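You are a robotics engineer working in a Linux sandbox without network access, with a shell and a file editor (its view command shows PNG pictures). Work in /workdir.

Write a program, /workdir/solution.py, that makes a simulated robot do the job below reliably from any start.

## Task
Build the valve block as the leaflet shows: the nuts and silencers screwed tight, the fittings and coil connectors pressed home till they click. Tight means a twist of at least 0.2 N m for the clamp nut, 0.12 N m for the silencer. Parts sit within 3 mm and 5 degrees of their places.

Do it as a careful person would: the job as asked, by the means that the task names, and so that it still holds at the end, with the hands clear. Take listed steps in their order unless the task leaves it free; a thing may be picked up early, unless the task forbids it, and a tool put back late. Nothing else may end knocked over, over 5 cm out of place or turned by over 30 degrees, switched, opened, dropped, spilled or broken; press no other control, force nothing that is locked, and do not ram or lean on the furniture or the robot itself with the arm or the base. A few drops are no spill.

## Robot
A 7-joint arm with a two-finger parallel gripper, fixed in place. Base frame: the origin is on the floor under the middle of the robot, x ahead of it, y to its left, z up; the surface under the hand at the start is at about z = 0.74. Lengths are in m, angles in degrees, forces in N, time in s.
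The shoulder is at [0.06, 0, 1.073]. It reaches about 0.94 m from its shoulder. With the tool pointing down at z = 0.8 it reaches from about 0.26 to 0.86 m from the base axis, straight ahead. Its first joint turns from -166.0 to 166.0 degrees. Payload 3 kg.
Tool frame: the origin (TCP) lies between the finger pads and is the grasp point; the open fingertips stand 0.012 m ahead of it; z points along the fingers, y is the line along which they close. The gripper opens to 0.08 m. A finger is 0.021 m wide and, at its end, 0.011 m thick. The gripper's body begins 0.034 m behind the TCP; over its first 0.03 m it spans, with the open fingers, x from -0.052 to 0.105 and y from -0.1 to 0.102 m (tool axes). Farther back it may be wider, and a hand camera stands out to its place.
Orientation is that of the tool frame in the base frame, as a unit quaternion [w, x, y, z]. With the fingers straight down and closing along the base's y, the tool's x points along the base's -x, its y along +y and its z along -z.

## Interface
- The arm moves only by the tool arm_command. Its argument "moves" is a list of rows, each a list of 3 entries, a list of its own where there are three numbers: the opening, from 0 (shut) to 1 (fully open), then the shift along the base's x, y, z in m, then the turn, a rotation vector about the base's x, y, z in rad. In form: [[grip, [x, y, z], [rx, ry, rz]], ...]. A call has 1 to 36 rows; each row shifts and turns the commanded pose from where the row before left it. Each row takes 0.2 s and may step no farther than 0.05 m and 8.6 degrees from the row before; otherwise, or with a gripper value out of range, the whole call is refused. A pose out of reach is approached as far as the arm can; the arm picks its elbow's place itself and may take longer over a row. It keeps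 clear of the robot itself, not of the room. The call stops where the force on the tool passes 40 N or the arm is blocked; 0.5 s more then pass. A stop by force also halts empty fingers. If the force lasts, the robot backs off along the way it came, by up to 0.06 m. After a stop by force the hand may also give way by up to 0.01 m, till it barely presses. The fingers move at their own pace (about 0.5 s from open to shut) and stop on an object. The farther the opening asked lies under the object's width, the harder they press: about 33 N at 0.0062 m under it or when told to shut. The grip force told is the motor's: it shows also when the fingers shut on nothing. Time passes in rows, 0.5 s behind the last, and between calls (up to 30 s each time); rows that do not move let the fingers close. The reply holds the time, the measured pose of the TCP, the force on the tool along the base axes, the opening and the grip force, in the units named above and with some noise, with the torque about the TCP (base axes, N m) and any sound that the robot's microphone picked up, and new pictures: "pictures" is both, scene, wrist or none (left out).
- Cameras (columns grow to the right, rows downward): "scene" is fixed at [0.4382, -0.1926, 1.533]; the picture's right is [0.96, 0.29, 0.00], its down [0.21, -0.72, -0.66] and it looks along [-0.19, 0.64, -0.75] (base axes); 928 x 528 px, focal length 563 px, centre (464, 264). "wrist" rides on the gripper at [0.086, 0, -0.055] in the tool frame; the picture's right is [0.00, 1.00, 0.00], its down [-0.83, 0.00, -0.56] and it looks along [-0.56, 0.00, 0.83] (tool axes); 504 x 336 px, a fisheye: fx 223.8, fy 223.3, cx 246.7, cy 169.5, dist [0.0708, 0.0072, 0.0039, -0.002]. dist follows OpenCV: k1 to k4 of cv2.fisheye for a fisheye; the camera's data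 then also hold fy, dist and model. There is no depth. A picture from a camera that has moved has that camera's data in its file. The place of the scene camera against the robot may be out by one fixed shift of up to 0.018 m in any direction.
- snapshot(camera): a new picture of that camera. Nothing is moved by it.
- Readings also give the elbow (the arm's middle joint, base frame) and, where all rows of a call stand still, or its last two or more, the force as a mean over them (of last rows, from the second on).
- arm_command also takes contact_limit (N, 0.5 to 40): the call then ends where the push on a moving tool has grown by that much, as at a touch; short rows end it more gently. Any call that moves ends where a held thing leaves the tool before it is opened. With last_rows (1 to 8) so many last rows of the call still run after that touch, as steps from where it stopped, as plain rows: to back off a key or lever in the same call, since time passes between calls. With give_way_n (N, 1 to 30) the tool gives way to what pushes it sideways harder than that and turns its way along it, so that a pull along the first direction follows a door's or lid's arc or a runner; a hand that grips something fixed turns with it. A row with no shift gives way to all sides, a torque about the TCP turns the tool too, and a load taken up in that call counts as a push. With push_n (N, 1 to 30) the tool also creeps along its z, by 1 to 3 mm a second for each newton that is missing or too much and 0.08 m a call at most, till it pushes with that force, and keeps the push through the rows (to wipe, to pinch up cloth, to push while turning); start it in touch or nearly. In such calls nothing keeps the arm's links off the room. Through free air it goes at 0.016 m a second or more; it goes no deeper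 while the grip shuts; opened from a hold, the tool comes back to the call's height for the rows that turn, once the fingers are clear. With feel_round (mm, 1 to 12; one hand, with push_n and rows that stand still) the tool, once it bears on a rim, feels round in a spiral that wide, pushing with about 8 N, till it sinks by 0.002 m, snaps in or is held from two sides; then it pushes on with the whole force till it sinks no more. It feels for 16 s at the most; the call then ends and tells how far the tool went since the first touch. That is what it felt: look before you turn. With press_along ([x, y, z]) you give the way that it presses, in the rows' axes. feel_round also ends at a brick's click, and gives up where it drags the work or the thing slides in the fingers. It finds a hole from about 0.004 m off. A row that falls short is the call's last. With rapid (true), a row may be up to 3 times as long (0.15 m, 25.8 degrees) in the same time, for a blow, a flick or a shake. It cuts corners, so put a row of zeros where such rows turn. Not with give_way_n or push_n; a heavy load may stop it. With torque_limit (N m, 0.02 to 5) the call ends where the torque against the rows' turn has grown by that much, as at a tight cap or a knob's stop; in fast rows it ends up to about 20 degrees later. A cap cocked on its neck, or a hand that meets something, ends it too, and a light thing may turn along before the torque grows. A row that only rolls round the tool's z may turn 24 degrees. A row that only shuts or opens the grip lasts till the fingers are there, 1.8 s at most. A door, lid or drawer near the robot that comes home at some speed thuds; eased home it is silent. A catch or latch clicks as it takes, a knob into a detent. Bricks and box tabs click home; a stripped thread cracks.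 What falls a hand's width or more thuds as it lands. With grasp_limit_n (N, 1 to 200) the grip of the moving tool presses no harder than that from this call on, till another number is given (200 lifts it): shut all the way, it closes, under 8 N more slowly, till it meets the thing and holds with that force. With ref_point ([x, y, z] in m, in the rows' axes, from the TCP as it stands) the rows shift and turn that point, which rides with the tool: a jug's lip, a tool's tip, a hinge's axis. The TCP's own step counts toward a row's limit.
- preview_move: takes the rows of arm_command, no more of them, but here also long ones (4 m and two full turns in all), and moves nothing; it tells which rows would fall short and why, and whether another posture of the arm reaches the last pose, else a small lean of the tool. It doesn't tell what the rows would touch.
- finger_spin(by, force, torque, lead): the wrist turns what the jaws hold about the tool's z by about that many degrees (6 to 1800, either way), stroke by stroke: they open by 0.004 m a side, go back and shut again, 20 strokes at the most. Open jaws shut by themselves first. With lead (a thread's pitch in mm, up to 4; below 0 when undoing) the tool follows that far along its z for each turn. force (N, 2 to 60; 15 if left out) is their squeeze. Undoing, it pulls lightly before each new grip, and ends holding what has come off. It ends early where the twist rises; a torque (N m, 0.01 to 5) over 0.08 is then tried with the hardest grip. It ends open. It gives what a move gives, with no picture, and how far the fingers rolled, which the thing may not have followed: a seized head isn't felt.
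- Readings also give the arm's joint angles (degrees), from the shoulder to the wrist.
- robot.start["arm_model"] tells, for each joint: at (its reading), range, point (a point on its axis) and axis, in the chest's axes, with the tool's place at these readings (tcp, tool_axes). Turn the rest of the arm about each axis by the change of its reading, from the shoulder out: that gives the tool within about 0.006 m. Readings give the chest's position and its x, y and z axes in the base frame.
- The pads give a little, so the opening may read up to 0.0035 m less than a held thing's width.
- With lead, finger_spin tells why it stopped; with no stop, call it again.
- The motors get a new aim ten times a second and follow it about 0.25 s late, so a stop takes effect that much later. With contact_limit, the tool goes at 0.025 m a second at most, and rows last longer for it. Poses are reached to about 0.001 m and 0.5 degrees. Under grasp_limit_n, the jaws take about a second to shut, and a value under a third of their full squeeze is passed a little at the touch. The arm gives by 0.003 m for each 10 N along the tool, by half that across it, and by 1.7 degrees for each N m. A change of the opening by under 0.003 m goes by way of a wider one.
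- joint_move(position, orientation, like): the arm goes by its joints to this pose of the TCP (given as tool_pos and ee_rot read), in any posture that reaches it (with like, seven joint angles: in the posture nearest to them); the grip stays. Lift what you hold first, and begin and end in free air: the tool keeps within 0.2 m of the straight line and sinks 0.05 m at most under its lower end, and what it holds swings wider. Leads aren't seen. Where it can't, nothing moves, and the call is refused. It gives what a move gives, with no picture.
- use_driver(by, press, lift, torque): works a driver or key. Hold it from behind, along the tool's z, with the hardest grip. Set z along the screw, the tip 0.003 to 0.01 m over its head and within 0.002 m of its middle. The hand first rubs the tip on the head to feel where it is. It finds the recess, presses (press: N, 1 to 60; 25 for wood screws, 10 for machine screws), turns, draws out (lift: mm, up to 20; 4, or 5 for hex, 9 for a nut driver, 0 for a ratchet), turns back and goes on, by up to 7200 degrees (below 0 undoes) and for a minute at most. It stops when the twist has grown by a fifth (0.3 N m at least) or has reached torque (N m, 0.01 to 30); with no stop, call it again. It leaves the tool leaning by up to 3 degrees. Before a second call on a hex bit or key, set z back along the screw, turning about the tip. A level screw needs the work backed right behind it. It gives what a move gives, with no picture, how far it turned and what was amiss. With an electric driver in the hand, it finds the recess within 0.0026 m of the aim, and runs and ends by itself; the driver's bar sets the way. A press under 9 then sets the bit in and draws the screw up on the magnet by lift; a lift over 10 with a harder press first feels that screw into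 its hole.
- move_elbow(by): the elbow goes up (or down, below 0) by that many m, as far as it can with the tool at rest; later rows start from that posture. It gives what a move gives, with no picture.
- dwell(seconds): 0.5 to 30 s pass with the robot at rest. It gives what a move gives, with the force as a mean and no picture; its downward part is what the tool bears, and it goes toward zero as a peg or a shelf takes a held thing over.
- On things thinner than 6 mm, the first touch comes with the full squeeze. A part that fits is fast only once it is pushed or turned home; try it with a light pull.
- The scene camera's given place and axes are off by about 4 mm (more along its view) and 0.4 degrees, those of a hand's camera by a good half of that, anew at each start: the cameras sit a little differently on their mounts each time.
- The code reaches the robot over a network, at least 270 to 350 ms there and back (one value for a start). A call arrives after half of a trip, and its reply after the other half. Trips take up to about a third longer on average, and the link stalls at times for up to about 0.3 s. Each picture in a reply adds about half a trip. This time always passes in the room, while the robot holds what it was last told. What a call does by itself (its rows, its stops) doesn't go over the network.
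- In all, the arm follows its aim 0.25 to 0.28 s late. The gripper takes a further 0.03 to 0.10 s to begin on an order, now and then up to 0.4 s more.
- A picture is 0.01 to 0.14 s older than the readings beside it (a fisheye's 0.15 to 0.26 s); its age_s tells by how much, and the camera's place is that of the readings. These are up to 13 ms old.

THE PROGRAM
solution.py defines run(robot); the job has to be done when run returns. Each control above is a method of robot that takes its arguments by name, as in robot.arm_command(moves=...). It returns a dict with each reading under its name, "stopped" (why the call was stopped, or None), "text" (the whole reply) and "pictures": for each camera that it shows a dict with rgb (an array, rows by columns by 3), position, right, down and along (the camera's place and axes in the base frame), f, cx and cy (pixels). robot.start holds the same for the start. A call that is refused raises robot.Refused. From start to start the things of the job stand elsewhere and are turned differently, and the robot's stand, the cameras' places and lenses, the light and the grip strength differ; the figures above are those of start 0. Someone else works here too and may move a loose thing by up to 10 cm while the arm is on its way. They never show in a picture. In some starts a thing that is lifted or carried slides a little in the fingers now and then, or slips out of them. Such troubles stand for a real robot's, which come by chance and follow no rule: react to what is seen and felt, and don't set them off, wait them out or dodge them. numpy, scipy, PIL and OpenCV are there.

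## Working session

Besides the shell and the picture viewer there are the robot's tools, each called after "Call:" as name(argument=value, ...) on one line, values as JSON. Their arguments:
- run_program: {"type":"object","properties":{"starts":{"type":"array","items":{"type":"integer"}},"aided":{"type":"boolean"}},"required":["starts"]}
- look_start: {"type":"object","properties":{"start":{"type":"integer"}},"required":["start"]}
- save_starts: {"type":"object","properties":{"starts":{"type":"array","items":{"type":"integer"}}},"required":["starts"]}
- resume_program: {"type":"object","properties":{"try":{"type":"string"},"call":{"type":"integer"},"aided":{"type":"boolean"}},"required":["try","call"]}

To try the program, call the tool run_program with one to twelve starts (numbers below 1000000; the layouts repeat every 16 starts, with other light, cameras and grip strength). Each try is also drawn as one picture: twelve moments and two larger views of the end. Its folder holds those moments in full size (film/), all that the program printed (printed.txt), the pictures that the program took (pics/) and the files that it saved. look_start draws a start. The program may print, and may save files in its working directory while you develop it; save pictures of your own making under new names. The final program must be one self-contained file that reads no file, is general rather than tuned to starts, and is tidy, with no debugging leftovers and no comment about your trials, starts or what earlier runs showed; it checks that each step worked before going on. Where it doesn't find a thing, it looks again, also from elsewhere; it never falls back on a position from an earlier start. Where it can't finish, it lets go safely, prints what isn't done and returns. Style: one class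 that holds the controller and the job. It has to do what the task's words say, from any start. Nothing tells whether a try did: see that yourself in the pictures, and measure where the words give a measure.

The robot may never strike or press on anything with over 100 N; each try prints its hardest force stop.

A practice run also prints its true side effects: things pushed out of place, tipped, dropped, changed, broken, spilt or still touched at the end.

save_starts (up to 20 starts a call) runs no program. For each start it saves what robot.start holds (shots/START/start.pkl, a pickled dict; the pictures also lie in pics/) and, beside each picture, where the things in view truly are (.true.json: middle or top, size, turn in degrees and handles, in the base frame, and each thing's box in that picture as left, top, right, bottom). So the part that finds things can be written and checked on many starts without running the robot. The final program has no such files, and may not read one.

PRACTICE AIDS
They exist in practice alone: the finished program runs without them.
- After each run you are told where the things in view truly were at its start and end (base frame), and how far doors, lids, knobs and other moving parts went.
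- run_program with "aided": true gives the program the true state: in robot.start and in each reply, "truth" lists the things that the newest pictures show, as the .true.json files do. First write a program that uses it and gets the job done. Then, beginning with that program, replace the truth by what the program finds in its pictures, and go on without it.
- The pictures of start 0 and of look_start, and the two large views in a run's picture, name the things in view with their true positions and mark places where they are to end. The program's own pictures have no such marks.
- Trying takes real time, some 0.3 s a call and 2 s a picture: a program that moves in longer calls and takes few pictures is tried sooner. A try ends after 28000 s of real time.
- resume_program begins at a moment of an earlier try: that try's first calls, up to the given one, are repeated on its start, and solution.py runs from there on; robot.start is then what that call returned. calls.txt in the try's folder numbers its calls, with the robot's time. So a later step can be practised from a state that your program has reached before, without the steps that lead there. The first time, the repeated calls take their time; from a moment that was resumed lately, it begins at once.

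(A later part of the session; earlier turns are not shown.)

```bash
cd /workdir; grep -l "leant" runs/0[23]*/log.txt | while read f; do echo $f; grep "leant" $f | cut -c1-330; done; sed -n '/^def find_table/,/^def /p' src/e_vision2.py
```

```text
runs/020_start172/log.txt
  #224 516s arm_c 7x [0.1 -0.3 -49.7] r2 g0  -> [-113.0 -28.0 88.3] lean 62v yaw -180.4 F[-0.2 0.0 0.3] Tz0.02 w23.3 g22 STOP stopped in row 7: the arm was blocked; the co the wrist leant on something, up to 17 N
 #237 564s joint   -> [-123.8 -28.3 216.5] lean 62v yaw -180.3 F[0.8 0.2 -0.4] Tz-0.04 w23.3 g22  the wrist leant on something, up to 17 N
 #238 566s arm_c 6x [0.0 0.0 -91.4] r0 g0  -> [-124.1 -27.9 210.8] lean 62v yaw -180.4 F[0.5 -1.2 -0.4] Tz0.06 w23.3 g23 STOP stopped in row 2: the arm was blocked; the co the wrist leant on something, up to 22 N
#239 567s arm_c 4x [0.0 0.0 20.0] r0 g0  -> [-124.5 -27.3 231.2] lean 62v yaw -180.3 F[-0.5 -1.0 -1.1] Tz-0.03 w23.3 g22  the wrist leant on something, up to 13 N
#240 570s joint   -> [-13.9 -6.7 231.2] lean 0v yaw -253.0 F[0.3 0.7 0.0] Tz-0.04 w23.3 g22  the wrist leant on something, up to 11 N
 #251 609s joint   -> [-123.9 -28.1 215.7] lean 62v yaw -180.2 F[-0.6 0.4 -0.7] Tz0.03 w23.3 g22 STOP the arm was blocked (hand on something outsid the wrist leant on something, up to 13 N
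#252 611s arm_c 4x [0.0 0.0 20.0] r0 g0  -> [-124.4 -28.5 235.9] lean 62v yaw -180.2 F[0.2 -0.3 0.3] Tz0.00 w23.3 g22  the wrist leant on something, up to 15 N
 #264 647s joint   -> [-124.5 -28.9 214.5] lean 62v yaw -180.5 F[-0.4 -0.5 0.4] Tz0.00 w23.3 g22 STOP the arm was blocked (hand on something outsid the wrist leant on something, up to 21 N
#265 649s arm_c 4x [0.0 0.0 20.0] r0 g0  -> [-124.9 -29.2 235.0] lean 62v yaw -180.3 F[-0.6 0.4 -0.5] Tz0.02 w23.3 g22  the wrist leant on something, up to 12 N
#266 652s joint   -> [24.0 20.6 234.3] lean 0v yaw 73.8 F[0.5 -0.1 -0.1] Tz0.01 w23.3 g22  the wrist leant on something, up to 8 N
 #277 686s joint   -> [-123.9 -28.5 216.7] lean 62v yaw -180.2 F[-0.2 0.3 -0.1] Tz-0.03 w23.3 g22  the wrist leant on something, up to 19 N
 #278 687s arm_c 6x [0.0 0.0 -91.4] r0 g0  -> [-123.8 -27.7 211.4] lean 62v yaw -180.1 F[0.2 -0.8 -0.1] Tz-0.01 w23.3 g22 STOP stopped in row 2: the arm was blocked; the co the wrist leant on something, up to 26 N
#279 689s arm_c 4x [0.0 0.0 20.0] r0 g0  -> [-124.0 -28.1 232.1] lean 62v yaw -180.2 F[-0.3 0.4 0.3] Tz-0.06 w23.3 g22  the wrist leant on something, up to 18 N
#280 692s joint   -> [-17.2 5.8 231.4] lean 0v yaw 73.4 F[-0.2 -0.2 -0.6] Tz0.00 w23.3 g22  the wrist leant on something, up to 10 N
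 #291 725s joint   -> [-123.7 -27.5 217.1] lean 62v yaw -180.2 F[-0.8 0.7 -0.2] Tz-0.02 w23.3 g22  the wrist leant on something, up to 24 N
 #292 726s arm_c 6x [0.0 0.0 -91.4] r0 g0  -> [-123.8 -27.4 211.0] lean 62v yaw -180.4 F[-0.4 0.0 0.1] Tz-0.01 w23.3 g22 STOP stopped in row 2: the arm was blocked; the co the wrist leant on something, up to 28 N
#293 728s arm_c 4x [0.0 0.0 20.0] r0 g0  -> [-123.8 -26.1 230.6] lean 62v yaw -180.4 F[0.4 -0.3 -0.7] Tz0.00 w23.3 g22  the wrist leant on something, up to 17 N
#294 731s joint   -> [-12.9 13.9 231.4] lean 0v yaw 79.8 F[0.1 -0.5 -0.2] Tz0.00 w23.3 g22  the wrist leant on something, up to 21 N
 #305 761s joint   -> [-124.3 -28.5 215.4] lean 62v yaw -180.5 F[-0.2 -0.2 -0.4] Tz-0.04 w23.3 g22 STOP the arm was blocked (hand on something outsid the wrist leant on something, up to 10 N
#306 762s arm_c 4x [0.0 0.0 20.0] r0 g0  -> [-124.5 -28.1 235.2] lean 62v yaw -180.5 F[-0.8 0.6 -0.3] Tz0.02 w23.3 g22  the wrist leant on something, up to 8 N
#307 765s joint   -> [26.3 -11.2 235.2] lean 0v yaw -262.8 F[-0.4 -0.3 -0.6] Tz0.00 w23.3 g22  the wrist leant on something, up to 6 N
 #318 796s joint   -> [-123.3 -28.3 216.0] lean 62v yaw -180.3 F[-0.2 0.0 -0.4] Tz0.04 w23.3 g22 STOP the arm was blocked (hand on something outsid the wrist leant on something, up to 14 N
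#319 798s arm_c 4x [0.0 0.0 20.0] r0 g0  -> [-123.1 -28.2 234.8] lean 63v yaw -180.2 F[-0.1 -0.4 -0.7] Tz-0.01 w23.3 g22  the wrist leant on something, up to 16 N
#320 801s joint   -> [-27.5 13.4 235.8] lean 0v yaw 77.4 F[-0.8 0.2 0.3] Tz-0.01 w23.3 g22  the wrist leant on something, up to 19 N
 #331 832s joint   -> [-124.4 -29.2 216.1] lean 62v yaw -180.2 F[-0.6 0.0 0.0] Tz-0.01 w23.3 g22 STOP the arm was blocked (hand on something outsid the wrist leant on something, up to 21 N
#332 833s arm_c 4x [0.0 0.0 20.0] r0 g0  -> [-124.3 -29.0 235.2] lean 62v yaw -180.2 F[0.1 -0.2 0.1] Tz0.03 w23.3 g22  the wrist leant on something, up to 16 N
#333 837s joint   -> [32.4 -2.9 235.9] lean 0v yaw 88.4 F[-0.5 0.2 0.5] Tz0.00 w23.3 g22  the wrist leant on something, up to 11 N
 #344 872s joint   -> [-124.0 -28.3 216.9] lean 62v yaw -180.4 F[0.5 0.1 -0.8] Tz0.01 w23.3 g22  the wrist leant on something, up to 26 N
 #345 873s arm_c 6x [0.0 0.0 -91.4] r0 g0  -> [-124.1 -28.4 208.8] lean 62v yaw -180.6 F[0.4 -0.5 0.4] Tz0.03 w23.3 g22 STOP stopped in row 2: the arm was blocked; the co the wrist leant on something, up to 26 N
 #346 889s joint   -> [254.8 153.0 209.1] lean 28v yaw -179.2 F[0.2 -0.5 -0.9] Tz0.00 w23.3 g22  the wrist leant on something, up to 6 N
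runs/031_start4/log.txt
 #69 218s arm_c 23x [7.8 44.3 0.0] r0 g0 conta=10 -> [-294.9 151.3 38.0] lean 0v yaw -175.2 F[-1.1 -1.1 4.3] Tz0.01 w0.0 g0  the forearm leant on something, up to 10 N
#70 219s arm_c 4x [0.0 0.0 20.0] r0 g0  -> [-295.4 152.0 56.3] lean 0v yaw -175.2 F[0.4 0.3 -0.7] Tz0.00 w0.0 g0  the forearm leant on something, up to 10 N
#71 221s arm_c 4x [0.0 0.0 83.2] r0 g0  -> [-295.7 151.5 139.7] lean 0v yaw -175.0 F[0.9 0.0 -0.5] Tz0.00 w0.0 g0  the forearm leant on something, up to 10 N
runs/036_start403/log.txt
  #650 1420s joint   -> [-243.4 11.7 43.5] lean 20v yaw -210.3 F[0.2 -0.8 -0.7] Tz0.03 w21.4 g43 STOP the arm was blocked; the commanded pose is no the forearm leant on something, up to 16 N
#651 1422s arm_c 4x [0.0 0.0 20.0] r0 g0  -> [-243.8 11.2 64.7] lean 19v yaw -210.8 F[-0.3 0.1 -0.2] Tz0.00 w21.4 g43  the forearm leant on something, up to 12 N
#652 1423s arm_c 4x [0.0 0.0 76.5] r0 g0  -> [-243.4 9.8 140.3] lean 20v yaw -210.8 F[-0.1 -0.1 -0.3] Tz0.00 w21.4 g43  the forearm leant on something, up to 6 N
  #715 1553s joint   -> [-250.9 2.7 53.3] lean 19v yaw -195.7 F[0.5 -0.2 0.2] Tz0.01 w21.3 g43 STOP the arm was blocked (forearm on something out the forearm leant on something, up to 36 N
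#716 1554s arm_c 4x [0.0 0.0 20.0] r0 g0  -> [-251.3 0.9 72.7] lean 18v yaw -195.6 F[-0.4 0.4 0.1] Tz0.03 w21.3 g42  the forearm leant on something, up to 5 N
#717 1556s arm_c 3x [0.0 0.0 66.7] r0 g0  -> [-250.9 1.8 139.6] lean 19v yaw -195.6 F[0.7 -0.7 -0.8] Tz-0.02 w21.3 g43  the forearm leant on something, up to 11 N
#718 1557s arm_c 1x [13.2 -15.0 0.0] r0 g0  -> [-233.5 -0.2 140.1] lean 18v yaw -195.6 F[-0.3 0.6 -0.5] Tz0.01 w21.3 g43  the forearm leant on something, up to 12 N
runs/036_start411/log.txt
#410 816s arm_c 4x [0.0 0.0 73.2] r0 g17  -> [-235.1 38.1 140.8] lean 25v yaw -120.3 F[-0.2 -0.3 0.3] Tz-0.01 w16.4 g0  the forearm leant on something, up to 15 N
#411 818s arm_c 1x [10.7 -16.9 0.0] r0 g17  -> [-217.7 33.7 140.7] lean 25v yaw -120.3 F[0.0 0.9 -0.3] Tz-0.01 w16.4 g0  the forearm leant on something, up to 16 N
runs/037_start403/log.txt
#46 66s arm_c 1x [-3.5 3.5 0.0] r0 g80  -> [181.6 606.4 129.6] lean 30v yaw -227.1 F[-0.2 -0.3 0.9] Tz0.03 w80.1 g0  the forearm leant on something, up to 7 N
#47 68s arm_c 4x [56.6 -56.6 0.0] r0 g80  -> [238.0 548.5 129.3] lean 30v yaw -227.1 F[-0.6 0.5 -0.7] Tz0.01 w80.1 g0  the forearm leant on something, up to 6 N
#67 93s arm_c 1x [-3.5 3.5 0.0] r0 g80  -> [173.3 593.1 130.3] lean 40v yaw 44.2 F[0.0 0.4 -0.4] Tz-0.02 w80.1 g0  the forearm leant on something, up to 14 N
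#68 94s arm_c 4x [56.6 -56.6 0.0] r0 g80  -> [227.8 536.8 129.2] lean 40v yaw 44.3 F[-0.2 0.1 0.6] Tz0.01 w80.1 g0  the forearm leant on something, up to 14 N
def find_table(views, masks, shoulder):
    """The table top and the walls at it, given its pixels. Its frame stands on the edge nearest the robot."""
    flats, points = [table_plane(view) for view in views], []
    for flat, mask in zip(flats, masks):
        mask = cv2.morphologyEx(np.uint8(mask & (length(flat) < 1500)), cv2.MORPH_OPEN, np.ones((5, 5)))
        count, labels, patches, _ = cv2.connectedComponentsWithStats(cv2.dilate(mask, np.ones((15, 15))))
        if count > 1:
            points.append(flat[(labels == 1 + patches[1:, cv2.CC_STAT_AREA].argmax()) & (mask > 0)])
    if not points:
        raise RuntimeError('the table is not in sight')
    points = np.concatenate(points)
    middle, _, angle = cv2.minAreaRect(np.float32(points))
    frame = max(turn(Z, angle + np.arange(0, 360, 90)), key=lambda axes: axes[:2, 1] @ (middle - shoulder[:2]))
    low, high = np.percentile(points @ frame[:2, :2], (0.02, 99.98), axis=0)
    pose, (width, depth) = frame @ shift((low[0] + high[0]) / 2, low[1]), high - low

    red, blue, _ = np.concatenate([tones(view.image + 10).reshape(-1, 3) for view in views]).T
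    across, along = ((np.concatenate(flats).reshape(-1, 2) - pose[:2, 3]) @ pose[:2, :2]).T
    walls = [box('unknown', width + 400, 200, 0, 900, y=depth + OVERHANG + 100)]
    for side in -1, 1:
        strip = (abs(side * across - width / 2 - 100) < 70) & (abs(along - depth / 2) < depth / 2)
        if (blue - red > 0.8)[strip].sum() > 0.15 * strip.sum():
            walls.append(box('unknown', 200, 3 * depth, 0, 900, side * (width / 2 + OVERHANG + 100)))
    return Record(pose=pose, width=width, depth=depth, walls=walls,
                  solids=[box('table', width, depth, -20, -3, y=depth / 2)])


def read_colours(view, table):
```

```bash
cd /workdir; sed -n '645,655p;712,720p' runs/036_start403/calls.txt | cut -c1-400; sed -n '1352,1372p;1500,1518p' runs/036_start403/log.txt | cut -c1-220
```

```text
645 1407.9 s arm_command
646 1409.9 s arm_command
647 1411.3 s arm_command
648 1412.9 s arm_command
649 1415.8 s arm_command
650 1419.9 s joint_move
651 1421.6 s arm_command
652 1423.3 s arm_command
653 1424.4 s arm_command
654 1426.7 s arm_command
655 1428.9 s joint_move
712 1544.5 s arm_command
713 1546.0 s arm_command
714 1548.9 s arm_command
715 1552.7 s joint_move
716 1554.5 s arm_command
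717 1556.0 s arm_command
718 1557.1 s arm_command
719 1559.3 s arm_command
720 1561.7 s joint_move
 <inspect  connector [-240.4 15.8 10.8] lean 90^ yaw 86.4 cpu 3.0
 >plan connector [-240.4 15.8 10.8] lean 90^ yaw 86.4
 <plan plan connector cost 30.0 seats False w22/38 at [-239.5 30.2 17.3] lean 20v yaw -93.6 cpu 0.6
 >pick plan connector cost 30.0 seats False w22/38 at [-239.5 30.2 17.3] lean 20v yaw -93.6
  #642 1404s joint   -> [-239.2 30.3 113.2] lean 20v yaw -93.8 F[0.5 0.1 -0.2] Tz0.01 w38.2 g0  
  #643 1406s arm_c 5x [0.0 0.0 -65.7] r0 g38  -> [-239.5 30.7 47.9] lean 20v yaw -93.8 F[0.5 0.1 -0.3] Tz-0.01 w38.2 g0  
  #644 look
  >refit connector [-240.4 15.8 10.8] lean 90^ yaw 86.4 
     settle q0.45 seen1.32 moved [1.5 -1.3 0.0] [-0.0 -0.0 5.7]
  <refit True connector [-238.5 16.0 10.8] lean 90^ yaw -267.8 cpu 0.1
  #645 1408s arm_c 2x [0.5 -0.2 -6.0] r6 g38  -> [-238.9 29.7 41.6] lean 20v yaw -87.6 F[-0.2 -1.4 0.1] Tz-0.01 w38.2 g0  
  #646 1410s arm_c 5x [0.0 0.0 -24.0] r0 g38 conta=4.0 -> [-239.2 29.8 18.2] lean 20v yaw -87.7 F[0.8 -0.1 0.4] Tz-0.05 w38.2 g0  
  #647 1411s arm_c 1x [0.0 0.0 0.0] r0 g0  -> [-239.2 29.7 18.3] lean 20v yaw -87.7 F[0.3 0.1 0.3] Tz-0.03 w21.4 g43  mean force: [0.1, -0.17, -0.06]
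  #648 1413s arm_c 3x [0.0 0.0 12.0] r0 g0 conta=10 -> [-239.0 29.7 29.2] lean 20v yaw -87.8 F[-0.4 -0.3 -0.8] Tz0.03 w21.4 g42  
   grasp [-10.4 -0.0 11.8] [0.940 0.000 -0.342]
 >park
  >choose_place
  <choose_place release [-250.6 0.6 5.4] lean 30^ yaw -89.6 spare 0 end [-250.6 0.7 0.1] lean 0^ yaw -89.6 cpu 1.6
  #649 1416s arm_c 1x [0.0 0.0 16.8] r0 g0  -> [-239.3 29.7 46.9] lean 20v yaw -87.8 F[-0.1 0.2 0.1] Tz0.02 w21.4 g43  
  #650 1420s joint   -> [-243.4 11.7 43.5] lean 20v yaw -210.3 F[0.2 -0.8 -0.7] Tz0.03 w21.4 g43 STOP the arm was blocked; the commanded pose is no the forearm leant on something, up to 16 N
  MISHAP the arm was blocked; the commanded pose is now the measured one
 <plan plan connector cost 30.2 seats False w22/38 at [-251.1 -19.4 17.3] lean 20v yaw -89.8 cpu 0.7
 >pick plan connector cost 30.2 seats False w22/38 at [-251.1 -19.4 17.3] lean 20v yaw -89.8
  #707 1537s joint   -> [-251.0 -19.8 112.8] lean 20v yaw -89.8 F[0.1 0.9 0.6] Tz0.00 w37.7 g0  
  #708 1539s arm_c 5x [0.0 0.0 -65.7] r0 g38  -> [-252.0 -19.8 48.4] lean 20v yaw -89.8 F[0.2 0.0 0.6] Tz0.00 w37.7 g0  
  #709 look
  >refit connector [-251.0 -33.8 10.8] lean 90v yaw -269.8 
     settle q0.62 seen1.33 moved [-1.4 0.1 0.0] [0.0 -0.0 -2.2]
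  <refit True connector [-252.1 -34.7 10.8] lean 90v yaw 88.0 cpu 0.1
  #710 1541s arm_c 2x [-1.0 -0.3 -6.0] r2 g38  -> [-251.4 -19.8 42.0] lean 20v yaw -91.8 F[-0.1 0.2 1.1] Tz-0.02 w37.7 g0  
  #711 1543s arm_c 5x [0.0 0.0 -24.0] r0 g38 conta=4.0 -> [-252.0 -20.4 19.1] lean 20v yaw -91.8 F[0.5 0.6 0.5] Tz-0.01 w37.7 g0  
  #712 1544s arm_c 1x [0.0 0.0 0.0] r0 g0  -> [-252.1 -20.6 19.0] lean 20v yaw -91.8 F[0.3 0.6 -0.8] Tz0.02 w21.3 g43  mean force: [0.22, 0.27, -0.01]
  #713 1546s arm_c 3x [0.0 0.0 12.0] r0 g0 conta=10 -> [-251.2 -20.5 29.0] lean 20v yaw -91.7 F[0.5 0.9 -0.1] Tz-0.02 w21.3 g43  
   grasp [-10.4 -0.0 12.6] [0.940 0.000 -0.342]
 >park
  >choose_place
  <choose_place release [-250.5 1.0 3.7] lean 20^ yaw -89.8 spare 0 end [-250.5 1.1 0.1] lean 0^ yaw -89.8 cpu 1.4
  #714 1549s arm_c 2x [0.0 0.0 30.7] r0 g0  -> [-250.3 -19.0 60.8] lean 20v yaw -91.8 F[0.7 0.2 0.3] Tz-0.03 w21.3 g44  
  #715 1553s joint   -> [-250.9 2.7 53.3] lean 19v yaw -195.7 F[0.5 -0.2 0.2] Tz0.01 w21.3 g43 STOP the arm was blocked (forearm on something out the forearm leant on something, up to 36 N
  MISHAP the arm was blocked (forearm on something outside); the commanded pose is now the measured one
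```

```bash
cd /workdir/dev; export OMP_NUM_THREADS=1; python3 t4.py
cat > /workdir/solution.py <<'E'
def run(robot):
    for k in 'tool_pos', 'ee_rot', 'joint angles', 'elbow', 'text':
        print(k, robot.start[k])
E
```

```text
tool [-239.5   30.7   47.9] z[-0.02 -0.34 -0.94] lean 20 yaw -93.8 part [-240.4   15.8   10.8] z[0.06 1.   0.  ] lean 90 yaw 86.4 grasp [-11.7   0.   11.3] [ 0.94 -0.   -0.34]
chosen [-250.6    0.6    5.4] z[ 0.   -0.5   0.87] lean 30 yaw -89.6
 cand [-250.6    0.7    5.4] z[0.5  0.   0.87] lean 30 yaw -89.6 | goal [-243.2    7.4   18.3] z[-0.16 -0.94 -0.3 ] lean 73 yaw -269.5 [[0. 0. 0. 0. 0. 0. 0.]] [inf]
 cand [-250.7    0.7    5.4] z[-0.5  -0.    0.87] lean 30 yaw -89.6 | goal [-258.2    7.3   18.2] z[ 0.18 -0.94 -0.29] lean 73 yaw -269.5 [[0. 0. 0. 0. 0. 0. 0.]] [inf]
 cand [-250.6    0.7    5.4] z[-0.    0.5   0.87] lean 30 yaw -89.6 | goal [-250.8   13.9   14.9] z[ 0.01 -0.98  0.17] lean 80 yaw -269.4 [[0. 0. 0. 0. 0. 0. 0.]] [inf]
 cand [-250.6    0.6    5.4] z[ 0.   -0.5   0.87] lean 30 yaw -89.6 | goal [-250.7   -1.1   21.6] z[ 0.01 -0.64 -0.77] lean 40 yaw -269.6 [[71. 54.  0. 82. 17. 82. 18.]] [0.27057795]
[[  69.   42.    4.   98.    9.   57. -156.]
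 [  71.   51.   -0.   83.   17.   83.   19.]] [47. 47.]
     [-239.5   30.7   46.6] z[-0.02 -0.34 -0.94] lean 20 yaw -93.8 -330.0
     [-240.9   25.3   44.3] z[-0.02 -0.41 -0.91] lean 24 yaw -126.8 -335.0
     [-242.8   19.3   43.2] z[-0.01 -0.47 -0.88] lean 28 yaw -162.5 -339.0
     [-245.1   12.8   43.2] z[-0.   -0.53 -0.85] lean 32 yaw -202.9 -343.0
     [-247.8    6.    44.3] z[ 0.   -0.59 -0.81] lean 36 yaw -240.3 -347.0
     [-250.7   -1.1   46.6] z[ 0.01 -0.64 -0.77] lean 40 yaw -269.6 -351.0
tool [-252.   -19.8   48.4] z[ 0.   -0.34 -0.94] lean 20 yaw -89.8 part [-251.   -33.8   10.8] z[-0.  1. -0.] lean 90 yaw -269.8 grasp [-10.7   0.9  11.5] [ 0.94  0.   -0.34]
chosen [-250.5    1.     3.7] z[ 0.   -0.34  0.94] lean 20 yaw -89.8
 cand [-250.5    1.1    3.7] z[0.34 0.   0.94] lean 20 yaw -89.8 | goal [-244.9    8.3   16.5] z[-0.11 -0.94 -0.32] lean 71 yaw -269.7 [[0. 0. 0. 0. 0. 0. 0.]] [inf]
 cand [-250.6    1.1    3.7] z[-0.34 -0.    0.94] lean 20 yaw -89.8 | goal [-254.5    8.2   17.1] z[ 0.12 -0.94 -0.32] lean 71 yaw -269.7 [[0. 0. 0. 0. 0. 0. 0.]] [inf]
 cand [-250.5    1.1    3.7] z[-0.    0.34  0.94] lean 20 yaw -89.8 | goal [-249.7   12.6   14.4] z[ 0. -1.  0.] lean 90 yaw -269.7 [[0. 0. 0. 0. 0. 0. 0.]] [inf]
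 cand [-250.5    1.     3.7] z[ 0.   -0.34  0.94] lean 20 yaw -89.8 | goal [-249.6    3.    19.3] z[ 0.   -0.77 -0.64] lean 50 yaw -269.7 [[70. 63.  0. 67. 19. 97. 19.]] [0.28931629]
[[  72.   36.    4.  108.   10.   54. -157.]
 [  70.   58.   -0.   70.   19.   99.   19.]] [60. 60.]
     [-252.   -19.8   60. ] z[ 0.   -0.34 -0.94] lean 20 yaw -89.8 -343.0
     [-252.8  -10.8   55.7] z[ 0.01 -0.44 -0.9 ] lean 26 yaw -123.7 -348.0
     [-253.1   -4.1   53.5] z[ 0.01 -0.53 -0.85] lean 32 yaw -160.3 -351.0
     [-252.8    0.3   53.5] z[ 0.   -0.62 -0.79] lean 38 yaw -203.8 -352.0
     [-251.7    2.6   55.7] z[ 0.   -0.7  -0.72] lean 44 yaw -242.9 -351.0
     [-249.6    3.    60. ] z[ 0.   -0.77 -0.64] lean 50 yaw -269.7 -349.0
```

Call:
resume_program(try="036_start403", call=650, aided=true)

```text
start 403: the program ran to its end; ended at 1411 s after 0 calls; force stops 0; side effects: vb plug is still touched; picture: runs/038_start403/film.png
truly, at the start (base frame, m): solenoid valve middle [0.205, 0.568, 0.763], turned 164.0 degrees; solenoid valve middle [0.177, 0.487, 0.763], turned -52.0 degrees; blanking block middle [0.254, 0.665, 0.753], turned 134.0 degrees; solenoid valve middle [0.255, 0.538, 0.763], turned -30.0 degrees; clamp bar middle [0.448, 0.462, 0.757], turned -43.0 degrees; clamp nut middle [0.6, 0.434, 0.748], turned 11.0 degrees; clamp nut middle [0.668, 0.232, 0.748], turned -126.0 degrees; silencer middle [0.596, 0.343, 0.763], turned 143.0 degrees; silencer middle [0.551, 0.365, 0.763], turned 130.0 degrees; push-in fitting middle [0.785, 0.491, 0.756], turned -150.0 degrees; push-in fitting middle [0.66, 0.344, 0.756], turned 158.0 degrees; push-in fitting middle [0.512, 0.145, 0.756], turned 98.0 degrees; coil connector middle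 [0.389, 0.58, 0.753], turned -78.0 degrees; coil connector middle [0.511, 0.557, 0.753], turned -8.0 degrees; coil connector middle [0.13, 0.59, 0.753], turned -89.0 degrees; valve manifold middle [0.371, 0.392, 0.78], turned -45.0 degrees
truly, at the end (base frame, m): solenoid valve middle [0.344, 0.441, 0.794], turned -45.0 degrees; solenoid valve middle [0.369, 0.415, 0.794], turned -45.0 degrees; blanking block middle [0.395, 0.389, 0.784], turned 135.0 degrees; solenoid valve middle [0.42, 0.363, 0.794], turned -45.0 degrees; clamp bar middle [0.378, 0.398, 0.802], turned -46.0 degrees; clamp nut middle [0.31, 0.466, 0.815], turned 6.0 degrees; clamp nut middle [0.445, 0.33, 0.815], turned 166.0 degrees; silencer middle [0.264, 0.457, 0.787], turned -93.0 degrees; silencer middle [0.436, 0.284, 0.787], turned 54.0 degrees; push-in fitting middle [0.384, 0.329, 0.777], turned -43.0 degrees; push-in fitting middle [0.309, 0.406, 0.777], turned -156.0 degrees; push-in fitting middle [0.334, 0.38, 0.777], turned 123.0 degrees; coil connector middle [0.356, 0.453, 0.825], turned -45.0 degrees; coil connector middle [0.381, 0.427, 0.825], turned 45.0 degrees; coil connector middle [0.207, 0.583, 0.773], turned 16.0 degrees; valve manifold middle [0.371, 0.391, 0.78], turned -45.0 degrees
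tool_pos [0.2098, 0.5714, 0.7828]
ee_rot [0.103, 0.768, -0.616, 0.139]
joint angles [87.1, 41.4, -10.5, 101.4, -2.2, 55.7, -22.9]
elbow [0.0912, 0.2694, 1.258]
text t: 1410.7
tool_pos: [0.2098, 0.5714, 0.7828]
ee_rot: [0.103, 0.768, -0.616, 0.139]
force: [0.1, -0.6, -0.4]
torque: [0.0, 0.03, -0.02]
width: 0.0214
grasp_force: 42.7
joint angles: [87.1, 41.4, -10.5, 101.4, -2.2, 55.7, -22.9]
elbow: [0.0912, 0.2694, 1.258]
the forearm leant on something, up to 34 N
chest position: [0.0001, -0.0, 1.073]
chest axes: [[1.0, 0.0, -0.0001], [0.0, 1.0, 0.0002], [0.0001, -0.0002, 1.0]]
stops so far: 1
stopped: the arm was blocked; the commanded pose is now the measured one
```

```bash
cd /workdir; ls -la runs/038_start403/ runs/038_start403/film; tail -3 runs/038_start403/calls.txt
```

```text
runs/038_start403/:
total 1400
drwxr-xr-x   3 agent agent    4096 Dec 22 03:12 .
drwxr-xr-x 148 agent agent    4096 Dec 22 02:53 ..
-rw-r--r--   1 agent agent   15237 Jan  1  1970 calls.txt
drwxr-xr-x   2 agent agent    4096 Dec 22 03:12 film
-rw-r--r--   1 agent agent 1393022 Jan  1  1970 film.png
-rw-r--r--   1 agent agent     671 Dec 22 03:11 printed.txt
-rw-r--r--   1 agent agent     117 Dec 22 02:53 solution.py

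runs/038_start403/film:
total 2796
drwxr-xr-x 2 agent agent   4096 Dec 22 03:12 .
drwxr-xr-x 3 agent agent   4096 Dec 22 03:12 ..
-rw-r--r-- 1 agent agent 241881 Jan  1  1970 00_0s.png
-rw-r--r-- 1 agent agent 236048 Jan  1  1970 01_36s.png
-rw-r--r-- 1 agent agent 228160 Jan  1  1970 02_98s.png
-rw-r--r-- 1 agent agent 236353 Jan  1  1970 03_139s.png
-rw-r--r-- 1 agent agent 232770 Jan  1  1970 04_199s.png
-rw-r--r-- 1 agent agent 239427 Jan  1  1970 05_277s.png
-rw-r--r-- 1 agent agent 237456 Jan  1  1970 06_396s.png
-rw-r--r-- 1 agent agent 234393 Jan  1  1970 07_640s.png
-rw-r--r-- 1 agent agent 231887 Jan  1  1970 08_880s.png
-rw-r--r-- 1 agent agent 233154 Jan  1  1970 09_1031s.png
-rw-r--r-- 1 agent agent 235498 Jan  1  1970 10_1209s.png
-rw-r--r-- 1 agent agent 248761 Jan  1  1970 11_1411s.png
648 1403.7 s arm_command
649 1406.6 s arm_command
650 1410.7 s joint_move
```

```bash
cd /workdir; n=$(grep -n "^#410" runs/036_start411/log.txt | cut -d: -f1); sed -n "$((n-48)),$((n+4))p" runs/036_start411/log.txt | cut -c1-210; grep -c "no clear way" runs/03[256]*/log.txt | grep -v ":0"
```

```text
    identify q0.76 seen2.84 [-16.8 158.6 10.8] lean 90^ yaw 50.2
 <inspect  clamp bar [-16.8 158.6 10.8] lean 90^ yaw 50.2 cpu 4.1
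 >plan clamp bar [-16.8 158.6 10.8] lean 90^ yaw 50.2
 <plan plan clamp bar cost 43.3 seats False w10/26 at [-16.4 151.8 21.5] lean 2v yaw -219.8 cpu 1.8
 >pick plan clamp bar cost 43.3 seats False w10/26 at [-16.4 151.8 21.5] lean 2v yaw -219.8
  #390 776s joint   -> [-16.7 151.7 110.8] lean 2v yaw -219.8 F[0.0 0.2 -0.2] Tz0.02 w26.0 g0  
  #391 778s arm_c 4x [0.0 0.0 -59.2] r0 g26  -> [-16.4 152.3 51.5] lean 2v yaw -219.8 F[-0.2 0.4 0.8] Tz0.04 w26.0 g0  
  #392 look
  >refit clamp bar [-16.8 158.6 10.8] lean 90^ yaw 50.2 
     settle q0.86 seen0.82 moved [-0.1 0.0 0.0] [0.0 0.0 -0.1]
  <refit True clamp bar [-16.9 158.5 10.8] lean 90^ yaw 50.1 cpu 0.2
  #393 780s arm_c 2x [-0.2 0.0 -6.0] r0 g26  -> [-16.8 151.9 45.8] lean 2v yaw -219.8 F[0.5 0.5 0.3] Tz0.00 w26.0 g0  
  #394 782s arm_c 5x [0.0 0.0 -24.0] r0 g26 conta=4.0 -> [-16.9 152.1 21.2] lean 2v yaw -219.8 F[0.6 -0.2 -0.7] Tz0.00 w26.0 g0  
  #395 783s arm_c 1x [0.0 0.0 0.0] r0 g0  -> [-17.0 152.1 21.4] lean 2v yaw -219.8 F[0.6 0.0 0.5] Tz-0.01 w9.3 g27  mean force: [-0.3, 0.19, -0.14]
  #396 784s arm_c 3x [0.0 0.0 12.0] r0 g0 conta=10 -> [-16.5 152.4 33.8] lean 2v yaw -219.8 F[-0.3 -0.1 0.1] Tz0.01 w9.3 g28  
   grasp [-4.4 -5.0 10.5] [0.000 1.000 0.000]
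 >park
  >choose_place
  <choose_place release [-224.0 25.7 10.3] lean 66^ yaw 59.8 spare 0 end [-224.0 25.7 0.1] lean 0^ yaw 59.8 cpu 4.7
  #397 791s arm_c 2x [0.0 0.0 46.5] r0 g0  -> [-16.2 151.9 80.6] lean 2v yaw -219.8 F[0.1 0.5 -1.3] Tz0.02 w9.3 g27  
  #398 794s joint   -> [-221.3 30.0 80.0] lean 24v yaw -120.4 F[0.5 0.9 -1.0] Tz0.04 w9.3 g27  
  #399 795s arm_c 3x [0.0 0.0 -33.2] r0 g0  -> [-220.4 29.5 47.0] lean 24v yaw -120.4 F[-0.3 0.2 -0.9] Tz-0.02 w9.3 g27  
  #400 look
  >refit_held 
     settle q0.77 seen0.64 moved [0.0 0.1 -0.0] [1.2 -0.1 0.1]
     settle q0.77 seen0.66 moved [1.7 0.3 -0.3] [0.8 -0.6 0.3]
    grasp [-4.3 -5.1 10.4] [-0.000 1.000 0.019]
  #401 798s arm_c 3x [-0.0 0.1 -13.0] r1 g0 conta=3 -> [-221.7 28.7 34.0] lean 25v yaw -120.3 F[-0.3 -0.2 -1.3] Tz0.02 w9.3 g27  
  #402 801s arm_c 11x [0.0 0.0 -17.0] r0 g0 conta=2 -> [-221.8 30.5 18.9] lean 25v yaw -120.3 F[0.3 -0.7 1.2] Tz0.01 w9.1 g27 STOP stopped in row 11: the force on the tool chan 
  >topple
   #403 802s arm_c 2x [-0.8 2.9 0.7] r0 g14  -> [-224.1 30.6 19.6] lean 25v yaw -120.3 F[0.6 -0.9 0.4] Tz0.07 w13.8 g1  
   #404 804s arm_c 4x [-1.3 4.8 0.7] r0 g14  -> [-228.6 33.7 20.0] lean 25v yaw -120.3 F[0.5 0.8 0.4] Tz0.00 w13.7 g0  
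   #405 806s arm_c 4x [-1.3 4.8 1.5] r0 g22  -> [-232.9 35.5 21.5] lean 25v yaw -120.3 F[0.5 -0.7 -0.9] Tz-0.01 w21.3 g0  
   #406 807s arm_c 3x [-1.0 3.9 0.0] r0 g22  -> [-236.7 38.7 21.7] lean 25v yaw -120.3 F[-0.1 -0.5 0.2] Tz0.04 w21.3 g0  
  >let_go
   #407 808s arm_c 1x [0.0 0.0 0.0] r0 g17  -> [-236.5 38.5 21.7] lean 25v yaw -120.3 F[-0.2 0.0 0.8] Tz0.03 w16.5 g0  mean force: [0.27, -0.14, 0.48]
   #408 810s arm_c 5x [0.0 0.0 25.0] r0 g17  -> [-236.2 38.7 46.8] lean 25v yaw -120.3 F[0.0 0.3 0.0] Tz0.02 w16.4 g0  
<move  plan clamp bar cost 43.5 seats False w10/26 at [-16.3 151.8 21.3] lean 2v yaw -220.0 cpu 12.2
>choose
 >plan clamp bar [-224.0 25.7 0.1] lean 0^ yaw 59.8
 <plan plan clamp bar cost 5.8 seats True w16/32 at [-232.1 11.9 16.6] lean 0v yaw 59.8 cpu 1.1
<choose plan clamp bar cost 5.8 seats True w16/32 at [-232.1 11.9 16.6] lean 0v yaw 59.8 cpu 1.1
>move plan clamp bar cost 5.8 seats True w16/32 at [-232.1 11.9 16.6] lean 0v yaw 59.8
 >inspect clamp bar [-224.0 25.7 0.1] lean 0^ yaw 59.8  32.000
  MISHAP no clear way for the hand
 <inspect  clamp bar [-224.0 25.7 0.1] lean 0^ yaw 59.8 cpu 1.9
<move  plan clamp bar cost 5.8 seats True w16/32 at [-232.1 11.9 16.6] lean 0v yaw 59.8 cpu 1.9
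#409 815s arm_c 4x [0.0 0.0 20.0] r0 g17  -> [-235.3 38.5 65.6] lean 25v yaw -120.3 F[0.2 -0.1 -1.6] Tz-0.01 w16.4 g0  
#410 816s arm_c 4x [0.0 0.0 73.2] r0 g17  -> [-235.1 38.1 140.8] lean 25v yaw -120.3 F[-0.2 -0.3 0.3] Tz-0.01 w16.4 g0  the forearm leant on something, up to 15 N
#411 818s arm_c 1x [10.7 -16.9 0.0] r0 g17  -> [-217.7 33.7 140.7] lean 25v yaw -120.3 F[0.0 0.9 -0.3] Tz-0.01 w16.4 g0  the forearm leant on something, up to 16 N
#412 820s arm_c 4x [0.0 0.0 75.0] r0 g17  -> [-217.4 34.2 215.2] lean 25v yaw -120.3 F[0.2 0.4 0.5] Tz0.00 w16.4 g0  
#413 824s joint   -> [18.8 -10.8 214.7] lean 0v yaw -258.3 F[-0.7 -0.2 0.0] Tz0.03 w16.4 g0  
#414 look
runs/035_start345/log.txt:1
runs/036_start411/log.txt:1
```

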